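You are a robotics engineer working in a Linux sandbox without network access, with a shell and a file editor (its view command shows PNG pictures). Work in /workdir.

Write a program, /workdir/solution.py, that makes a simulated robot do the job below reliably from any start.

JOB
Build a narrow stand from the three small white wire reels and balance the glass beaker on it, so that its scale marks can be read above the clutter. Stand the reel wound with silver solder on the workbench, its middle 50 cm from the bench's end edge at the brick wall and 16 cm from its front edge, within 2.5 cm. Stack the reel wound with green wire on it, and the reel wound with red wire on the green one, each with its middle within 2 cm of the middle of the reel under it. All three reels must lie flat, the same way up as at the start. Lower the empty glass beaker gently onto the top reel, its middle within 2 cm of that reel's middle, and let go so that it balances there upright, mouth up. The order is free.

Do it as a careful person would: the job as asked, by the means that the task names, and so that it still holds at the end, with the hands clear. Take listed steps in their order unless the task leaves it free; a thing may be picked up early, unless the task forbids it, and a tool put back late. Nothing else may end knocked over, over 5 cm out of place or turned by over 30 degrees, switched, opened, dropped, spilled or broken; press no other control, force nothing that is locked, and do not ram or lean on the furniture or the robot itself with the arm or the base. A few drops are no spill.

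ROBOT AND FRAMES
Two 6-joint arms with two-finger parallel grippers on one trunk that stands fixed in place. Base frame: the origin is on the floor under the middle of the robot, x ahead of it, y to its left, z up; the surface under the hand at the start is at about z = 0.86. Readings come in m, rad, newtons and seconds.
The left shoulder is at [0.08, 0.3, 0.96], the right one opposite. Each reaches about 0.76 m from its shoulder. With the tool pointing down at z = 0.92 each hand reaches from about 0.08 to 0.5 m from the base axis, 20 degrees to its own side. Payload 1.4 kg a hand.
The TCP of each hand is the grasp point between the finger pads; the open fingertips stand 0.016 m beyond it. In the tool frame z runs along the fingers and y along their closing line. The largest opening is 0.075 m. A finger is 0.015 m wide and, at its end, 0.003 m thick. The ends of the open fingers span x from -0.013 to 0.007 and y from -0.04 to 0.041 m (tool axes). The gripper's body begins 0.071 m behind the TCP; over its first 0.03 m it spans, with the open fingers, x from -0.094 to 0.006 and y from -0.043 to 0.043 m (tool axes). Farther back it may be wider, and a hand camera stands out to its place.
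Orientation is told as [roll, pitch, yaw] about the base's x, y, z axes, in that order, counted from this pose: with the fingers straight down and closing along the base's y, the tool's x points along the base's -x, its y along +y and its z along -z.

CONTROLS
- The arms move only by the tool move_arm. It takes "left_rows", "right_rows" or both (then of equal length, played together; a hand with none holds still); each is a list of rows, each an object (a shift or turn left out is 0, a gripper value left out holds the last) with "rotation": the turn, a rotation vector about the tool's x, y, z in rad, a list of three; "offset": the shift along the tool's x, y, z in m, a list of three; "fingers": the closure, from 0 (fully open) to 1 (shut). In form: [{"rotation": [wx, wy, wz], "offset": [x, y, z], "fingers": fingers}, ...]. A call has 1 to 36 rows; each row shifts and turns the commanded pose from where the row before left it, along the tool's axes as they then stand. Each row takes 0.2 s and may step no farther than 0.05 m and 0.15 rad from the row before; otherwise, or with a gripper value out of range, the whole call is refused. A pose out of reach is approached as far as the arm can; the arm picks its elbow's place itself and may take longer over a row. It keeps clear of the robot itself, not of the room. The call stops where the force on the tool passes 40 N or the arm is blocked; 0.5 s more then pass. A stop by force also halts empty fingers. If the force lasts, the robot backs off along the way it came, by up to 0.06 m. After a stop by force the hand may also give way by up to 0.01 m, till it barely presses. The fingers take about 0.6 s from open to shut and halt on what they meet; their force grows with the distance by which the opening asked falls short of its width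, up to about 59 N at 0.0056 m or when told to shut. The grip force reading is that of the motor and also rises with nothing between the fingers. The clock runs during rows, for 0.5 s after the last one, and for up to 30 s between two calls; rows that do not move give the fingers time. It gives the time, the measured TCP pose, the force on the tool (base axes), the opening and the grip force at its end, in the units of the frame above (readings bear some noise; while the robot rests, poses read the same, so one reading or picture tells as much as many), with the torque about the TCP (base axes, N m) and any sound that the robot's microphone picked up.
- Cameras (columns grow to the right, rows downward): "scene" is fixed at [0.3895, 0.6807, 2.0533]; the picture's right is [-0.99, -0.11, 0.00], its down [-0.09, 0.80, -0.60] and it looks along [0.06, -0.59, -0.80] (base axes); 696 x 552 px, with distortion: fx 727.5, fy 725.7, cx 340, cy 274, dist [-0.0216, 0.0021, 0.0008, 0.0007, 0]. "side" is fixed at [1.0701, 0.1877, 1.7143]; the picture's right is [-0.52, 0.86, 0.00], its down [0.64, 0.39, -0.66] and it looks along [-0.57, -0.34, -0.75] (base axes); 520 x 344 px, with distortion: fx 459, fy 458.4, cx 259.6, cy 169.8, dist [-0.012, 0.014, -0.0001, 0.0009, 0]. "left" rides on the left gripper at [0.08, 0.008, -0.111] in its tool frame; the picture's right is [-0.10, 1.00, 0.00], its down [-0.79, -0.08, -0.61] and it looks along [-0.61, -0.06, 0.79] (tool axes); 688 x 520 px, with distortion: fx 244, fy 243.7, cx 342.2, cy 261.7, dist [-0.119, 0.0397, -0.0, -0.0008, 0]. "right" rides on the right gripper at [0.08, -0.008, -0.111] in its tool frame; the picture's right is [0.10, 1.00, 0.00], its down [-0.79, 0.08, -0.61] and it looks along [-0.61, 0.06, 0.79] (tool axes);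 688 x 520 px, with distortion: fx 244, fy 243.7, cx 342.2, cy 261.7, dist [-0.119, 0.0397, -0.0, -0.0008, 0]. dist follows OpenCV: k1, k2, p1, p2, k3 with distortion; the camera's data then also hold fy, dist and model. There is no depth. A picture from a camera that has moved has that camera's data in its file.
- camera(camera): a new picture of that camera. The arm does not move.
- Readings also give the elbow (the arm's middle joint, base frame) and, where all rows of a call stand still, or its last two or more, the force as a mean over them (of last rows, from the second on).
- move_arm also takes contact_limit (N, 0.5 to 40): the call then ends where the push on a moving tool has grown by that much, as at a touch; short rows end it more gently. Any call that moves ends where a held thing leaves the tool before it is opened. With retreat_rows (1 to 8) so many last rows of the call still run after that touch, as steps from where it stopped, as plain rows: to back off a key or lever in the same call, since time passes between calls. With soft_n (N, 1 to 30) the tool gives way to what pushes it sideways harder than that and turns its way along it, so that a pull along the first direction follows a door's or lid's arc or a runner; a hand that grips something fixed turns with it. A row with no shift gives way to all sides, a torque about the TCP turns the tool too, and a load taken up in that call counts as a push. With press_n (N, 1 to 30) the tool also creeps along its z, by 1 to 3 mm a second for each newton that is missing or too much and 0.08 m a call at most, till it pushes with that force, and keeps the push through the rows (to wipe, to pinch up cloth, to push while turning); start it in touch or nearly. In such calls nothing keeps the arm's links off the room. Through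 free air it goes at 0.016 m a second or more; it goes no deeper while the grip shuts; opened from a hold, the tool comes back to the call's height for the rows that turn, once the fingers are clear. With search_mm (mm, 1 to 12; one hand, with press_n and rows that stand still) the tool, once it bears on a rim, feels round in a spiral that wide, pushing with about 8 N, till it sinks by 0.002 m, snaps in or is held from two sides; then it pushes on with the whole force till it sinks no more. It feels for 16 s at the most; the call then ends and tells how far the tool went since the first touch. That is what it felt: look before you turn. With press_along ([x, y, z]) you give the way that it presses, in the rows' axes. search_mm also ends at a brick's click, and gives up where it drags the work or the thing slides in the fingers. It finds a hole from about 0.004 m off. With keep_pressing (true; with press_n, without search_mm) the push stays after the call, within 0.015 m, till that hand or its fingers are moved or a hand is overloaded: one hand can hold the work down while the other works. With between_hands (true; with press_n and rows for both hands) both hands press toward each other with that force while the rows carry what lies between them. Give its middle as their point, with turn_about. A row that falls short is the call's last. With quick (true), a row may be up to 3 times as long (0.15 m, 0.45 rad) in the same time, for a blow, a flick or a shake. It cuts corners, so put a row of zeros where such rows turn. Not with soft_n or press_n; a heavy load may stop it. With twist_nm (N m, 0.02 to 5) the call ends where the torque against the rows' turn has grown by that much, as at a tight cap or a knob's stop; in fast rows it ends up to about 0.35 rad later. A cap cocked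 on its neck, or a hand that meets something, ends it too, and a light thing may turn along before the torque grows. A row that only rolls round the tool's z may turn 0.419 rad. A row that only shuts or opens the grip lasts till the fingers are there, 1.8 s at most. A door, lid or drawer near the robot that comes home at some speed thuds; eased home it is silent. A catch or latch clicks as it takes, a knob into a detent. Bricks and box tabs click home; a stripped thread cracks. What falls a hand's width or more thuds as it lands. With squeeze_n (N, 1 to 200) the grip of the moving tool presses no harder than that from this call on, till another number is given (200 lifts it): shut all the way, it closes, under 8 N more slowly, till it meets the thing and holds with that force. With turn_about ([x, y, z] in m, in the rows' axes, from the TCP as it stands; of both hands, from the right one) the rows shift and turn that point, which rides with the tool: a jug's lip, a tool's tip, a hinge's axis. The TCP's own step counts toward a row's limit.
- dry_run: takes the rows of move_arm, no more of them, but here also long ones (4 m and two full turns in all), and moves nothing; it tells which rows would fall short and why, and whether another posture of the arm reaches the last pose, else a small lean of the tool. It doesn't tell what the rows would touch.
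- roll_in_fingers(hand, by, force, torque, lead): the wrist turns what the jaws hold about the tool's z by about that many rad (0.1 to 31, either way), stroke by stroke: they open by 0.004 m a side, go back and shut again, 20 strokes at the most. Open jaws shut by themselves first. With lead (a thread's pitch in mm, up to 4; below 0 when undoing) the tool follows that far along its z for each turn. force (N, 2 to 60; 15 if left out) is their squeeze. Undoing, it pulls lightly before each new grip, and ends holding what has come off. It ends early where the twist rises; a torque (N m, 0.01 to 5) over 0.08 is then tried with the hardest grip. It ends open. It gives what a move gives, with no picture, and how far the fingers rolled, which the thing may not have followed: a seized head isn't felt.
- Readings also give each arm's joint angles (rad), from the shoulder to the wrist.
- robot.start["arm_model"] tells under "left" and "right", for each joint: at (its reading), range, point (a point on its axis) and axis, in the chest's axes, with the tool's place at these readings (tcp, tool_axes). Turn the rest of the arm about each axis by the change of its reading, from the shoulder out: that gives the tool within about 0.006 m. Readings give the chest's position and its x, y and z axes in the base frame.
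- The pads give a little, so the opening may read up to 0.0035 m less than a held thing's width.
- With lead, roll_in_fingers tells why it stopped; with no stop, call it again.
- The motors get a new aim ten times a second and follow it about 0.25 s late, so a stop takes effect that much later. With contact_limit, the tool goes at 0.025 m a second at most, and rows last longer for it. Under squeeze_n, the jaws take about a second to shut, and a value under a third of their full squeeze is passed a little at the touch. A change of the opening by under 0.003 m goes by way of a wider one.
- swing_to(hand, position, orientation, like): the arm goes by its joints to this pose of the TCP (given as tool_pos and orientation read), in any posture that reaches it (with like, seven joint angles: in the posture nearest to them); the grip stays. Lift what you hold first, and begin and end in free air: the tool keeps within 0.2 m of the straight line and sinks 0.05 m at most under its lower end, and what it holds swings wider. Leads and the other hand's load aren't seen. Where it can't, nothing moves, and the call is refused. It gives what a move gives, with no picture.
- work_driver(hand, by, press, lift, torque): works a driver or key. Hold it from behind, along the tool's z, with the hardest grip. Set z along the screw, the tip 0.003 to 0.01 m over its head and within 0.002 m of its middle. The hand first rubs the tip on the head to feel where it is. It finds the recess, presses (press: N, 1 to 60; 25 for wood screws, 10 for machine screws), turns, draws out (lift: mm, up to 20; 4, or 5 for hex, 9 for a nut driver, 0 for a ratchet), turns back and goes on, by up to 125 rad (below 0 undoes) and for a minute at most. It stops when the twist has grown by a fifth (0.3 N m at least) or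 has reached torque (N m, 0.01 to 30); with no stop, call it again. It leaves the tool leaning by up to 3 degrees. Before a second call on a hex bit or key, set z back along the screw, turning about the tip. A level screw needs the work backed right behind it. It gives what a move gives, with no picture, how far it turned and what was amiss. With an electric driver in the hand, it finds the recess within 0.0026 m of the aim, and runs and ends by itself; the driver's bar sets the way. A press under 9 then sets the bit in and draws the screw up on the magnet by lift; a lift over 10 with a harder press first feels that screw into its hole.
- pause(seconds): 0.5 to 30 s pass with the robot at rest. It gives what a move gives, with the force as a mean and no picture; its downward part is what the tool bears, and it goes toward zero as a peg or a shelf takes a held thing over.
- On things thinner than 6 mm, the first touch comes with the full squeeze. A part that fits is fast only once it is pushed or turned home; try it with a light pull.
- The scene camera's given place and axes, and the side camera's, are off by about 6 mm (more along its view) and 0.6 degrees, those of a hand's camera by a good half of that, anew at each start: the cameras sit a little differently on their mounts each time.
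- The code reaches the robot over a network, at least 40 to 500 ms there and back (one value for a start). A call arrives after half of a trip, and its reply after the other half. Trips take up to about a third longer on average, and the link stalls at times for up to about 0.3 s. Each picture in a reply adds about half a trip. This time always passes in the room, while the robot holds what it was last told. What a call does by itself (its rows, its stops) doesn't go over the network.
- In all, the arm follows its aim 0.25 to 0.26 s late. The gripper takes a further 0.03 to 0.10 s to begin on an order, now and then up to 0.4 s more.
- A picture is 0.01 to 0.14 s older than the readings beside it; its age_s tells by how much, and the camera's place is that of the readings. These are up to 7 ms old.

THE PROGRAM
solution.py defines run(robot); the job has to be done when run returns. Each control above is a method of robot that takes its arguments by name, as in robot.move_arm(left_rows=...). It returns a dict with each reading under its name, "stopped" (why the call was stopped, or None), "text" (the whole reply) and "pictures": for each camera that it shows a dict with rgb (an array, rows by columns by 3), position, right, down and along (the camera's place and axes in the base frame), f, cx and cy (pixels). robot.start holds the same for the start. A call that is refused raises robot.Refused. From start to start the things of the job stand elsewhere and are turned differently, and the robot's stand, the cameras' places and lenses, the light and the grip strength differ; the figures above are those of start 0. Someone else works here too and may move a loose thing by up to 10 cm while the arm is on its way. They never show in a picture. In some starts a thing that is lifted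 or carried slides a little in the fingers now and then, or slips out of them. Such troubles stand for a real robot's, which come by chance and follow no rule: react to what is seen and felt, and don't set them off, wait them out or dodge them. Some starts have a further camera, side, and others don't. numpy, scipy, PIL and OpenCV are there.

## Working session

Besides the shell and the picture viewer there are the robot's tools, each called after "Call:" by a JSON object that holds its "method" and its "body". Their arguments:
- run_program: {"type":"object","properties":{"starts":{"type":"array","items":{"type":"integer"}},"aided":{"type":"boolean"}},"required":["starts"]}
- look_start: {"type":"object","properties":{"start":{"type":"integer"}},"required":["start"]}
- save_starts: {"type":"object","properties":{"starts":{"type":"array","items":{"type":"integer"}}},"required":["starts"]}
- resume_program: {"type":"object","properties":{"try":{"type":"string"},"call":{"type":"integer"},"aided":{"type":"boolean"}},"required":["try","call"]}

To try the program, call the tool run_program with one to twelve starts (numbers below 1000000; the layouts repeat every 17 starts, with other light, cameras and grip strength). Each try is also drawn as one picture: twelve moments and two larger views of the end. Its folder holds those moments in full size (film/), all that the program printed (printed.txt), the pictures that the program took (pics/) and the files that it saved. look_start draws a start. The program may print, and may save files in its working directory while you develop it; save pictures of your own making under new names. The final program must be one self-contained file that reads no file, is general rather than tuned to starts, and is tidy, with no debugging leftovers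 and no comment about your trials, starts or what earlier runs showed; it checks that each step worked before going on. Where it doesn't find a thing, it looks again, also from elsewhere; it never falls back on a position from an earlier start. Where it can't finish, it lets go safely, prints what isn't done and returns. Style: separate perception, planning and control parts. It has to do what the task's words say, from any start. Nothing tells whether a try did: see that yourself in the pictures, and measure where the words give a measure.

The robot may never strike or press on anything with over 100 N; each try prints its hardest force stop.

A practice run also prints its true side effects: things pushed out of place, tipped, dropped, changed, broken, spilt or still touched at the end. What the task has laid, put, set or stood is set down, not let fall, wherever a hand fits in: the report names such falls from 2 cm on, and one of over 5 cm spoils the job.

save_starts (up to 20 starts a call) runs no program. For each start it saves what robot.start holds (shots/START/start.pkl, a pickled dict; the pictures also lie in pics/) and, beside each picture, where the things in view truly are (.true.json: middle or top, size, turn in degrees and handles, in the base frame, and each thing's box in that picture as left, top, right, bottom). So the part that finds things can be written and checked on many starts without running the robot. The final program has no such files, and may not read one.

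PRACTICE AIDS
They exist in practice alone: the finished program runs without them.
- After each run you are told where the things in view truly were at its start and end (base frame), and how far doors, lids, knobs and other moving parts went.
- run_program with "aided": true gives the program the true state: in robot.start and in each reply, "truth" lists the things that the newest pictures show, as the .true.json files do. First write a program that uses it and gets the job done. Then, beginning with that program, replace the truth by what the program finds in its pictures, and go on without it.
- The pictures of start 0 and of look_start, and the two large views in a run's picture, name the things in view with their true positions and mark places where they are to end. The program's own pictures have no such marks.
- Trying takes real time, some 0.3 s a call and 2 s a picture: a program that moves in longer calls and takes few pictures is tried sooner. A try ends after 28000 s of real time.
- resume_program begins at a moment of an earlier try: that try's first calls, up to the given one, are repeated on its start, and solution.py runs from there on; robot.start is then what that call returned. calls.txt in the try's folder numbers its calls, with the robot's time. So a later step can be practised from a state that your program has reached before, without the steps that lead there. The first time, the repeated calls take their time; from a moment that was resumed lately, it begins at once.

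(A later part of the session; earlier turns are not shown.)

View /tmp/ends.png

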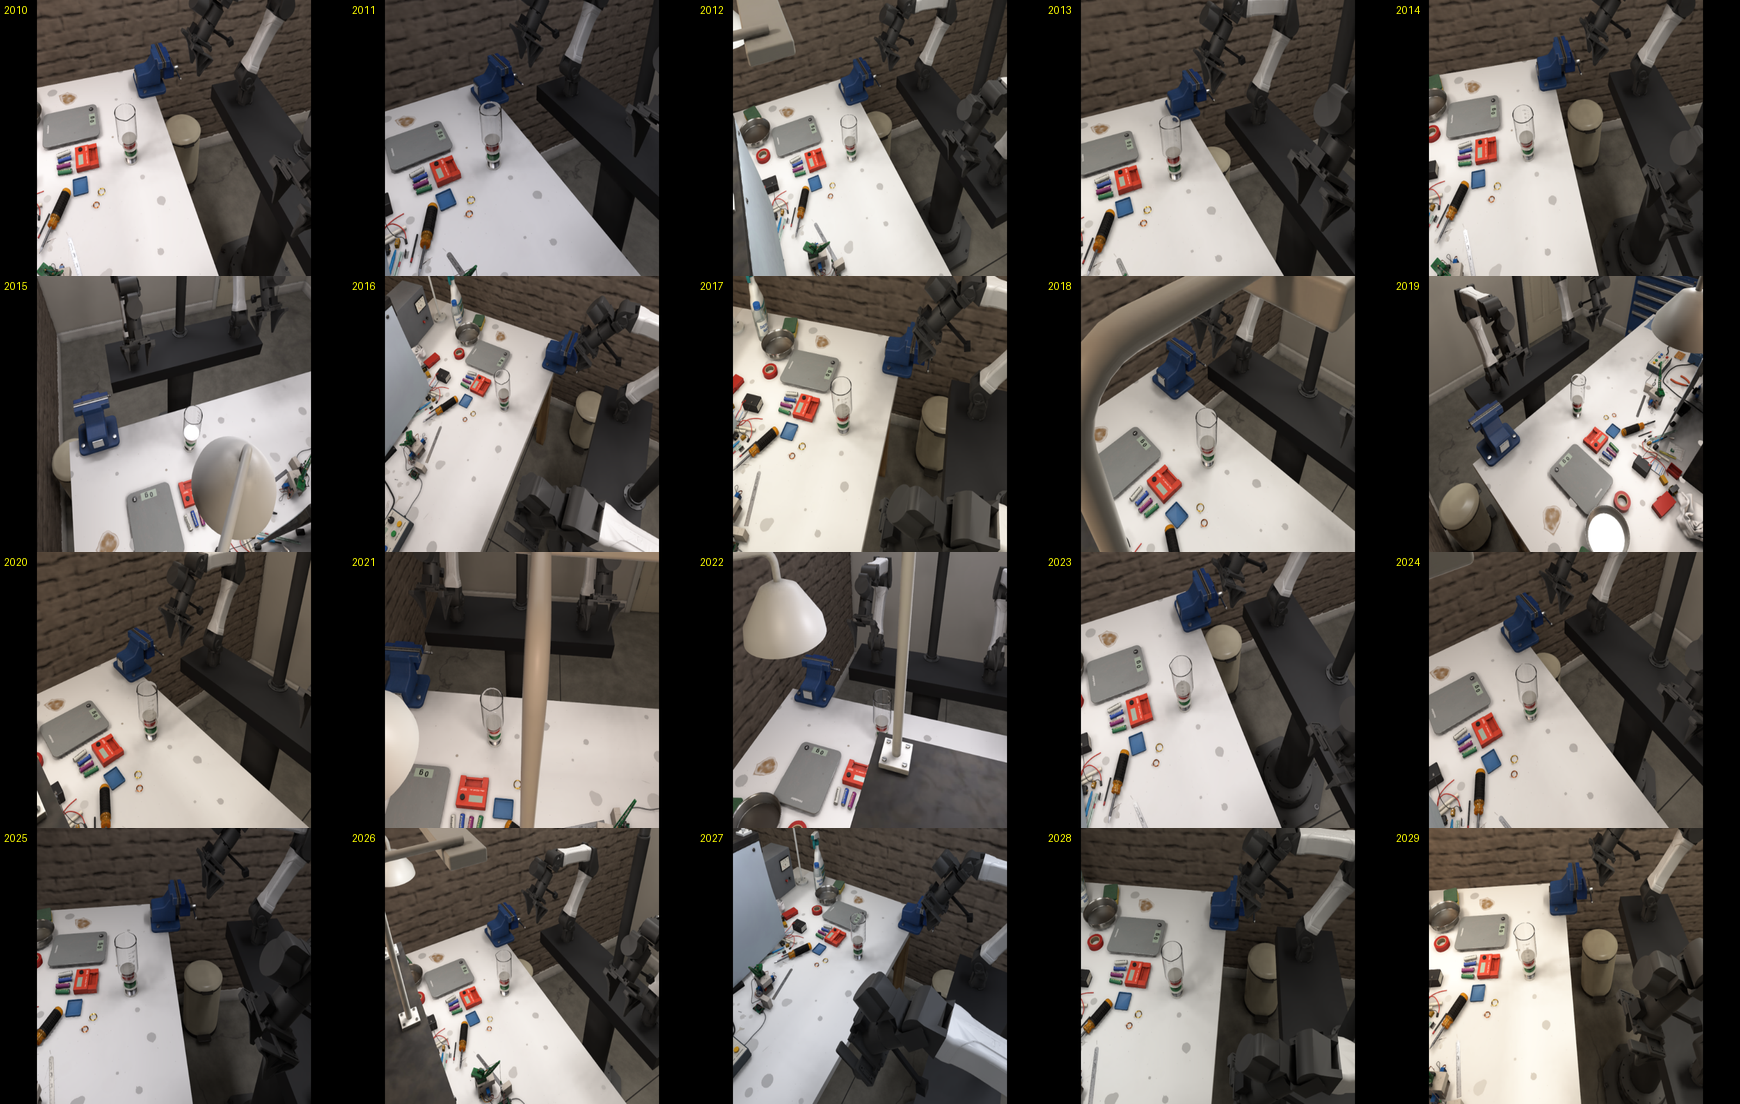

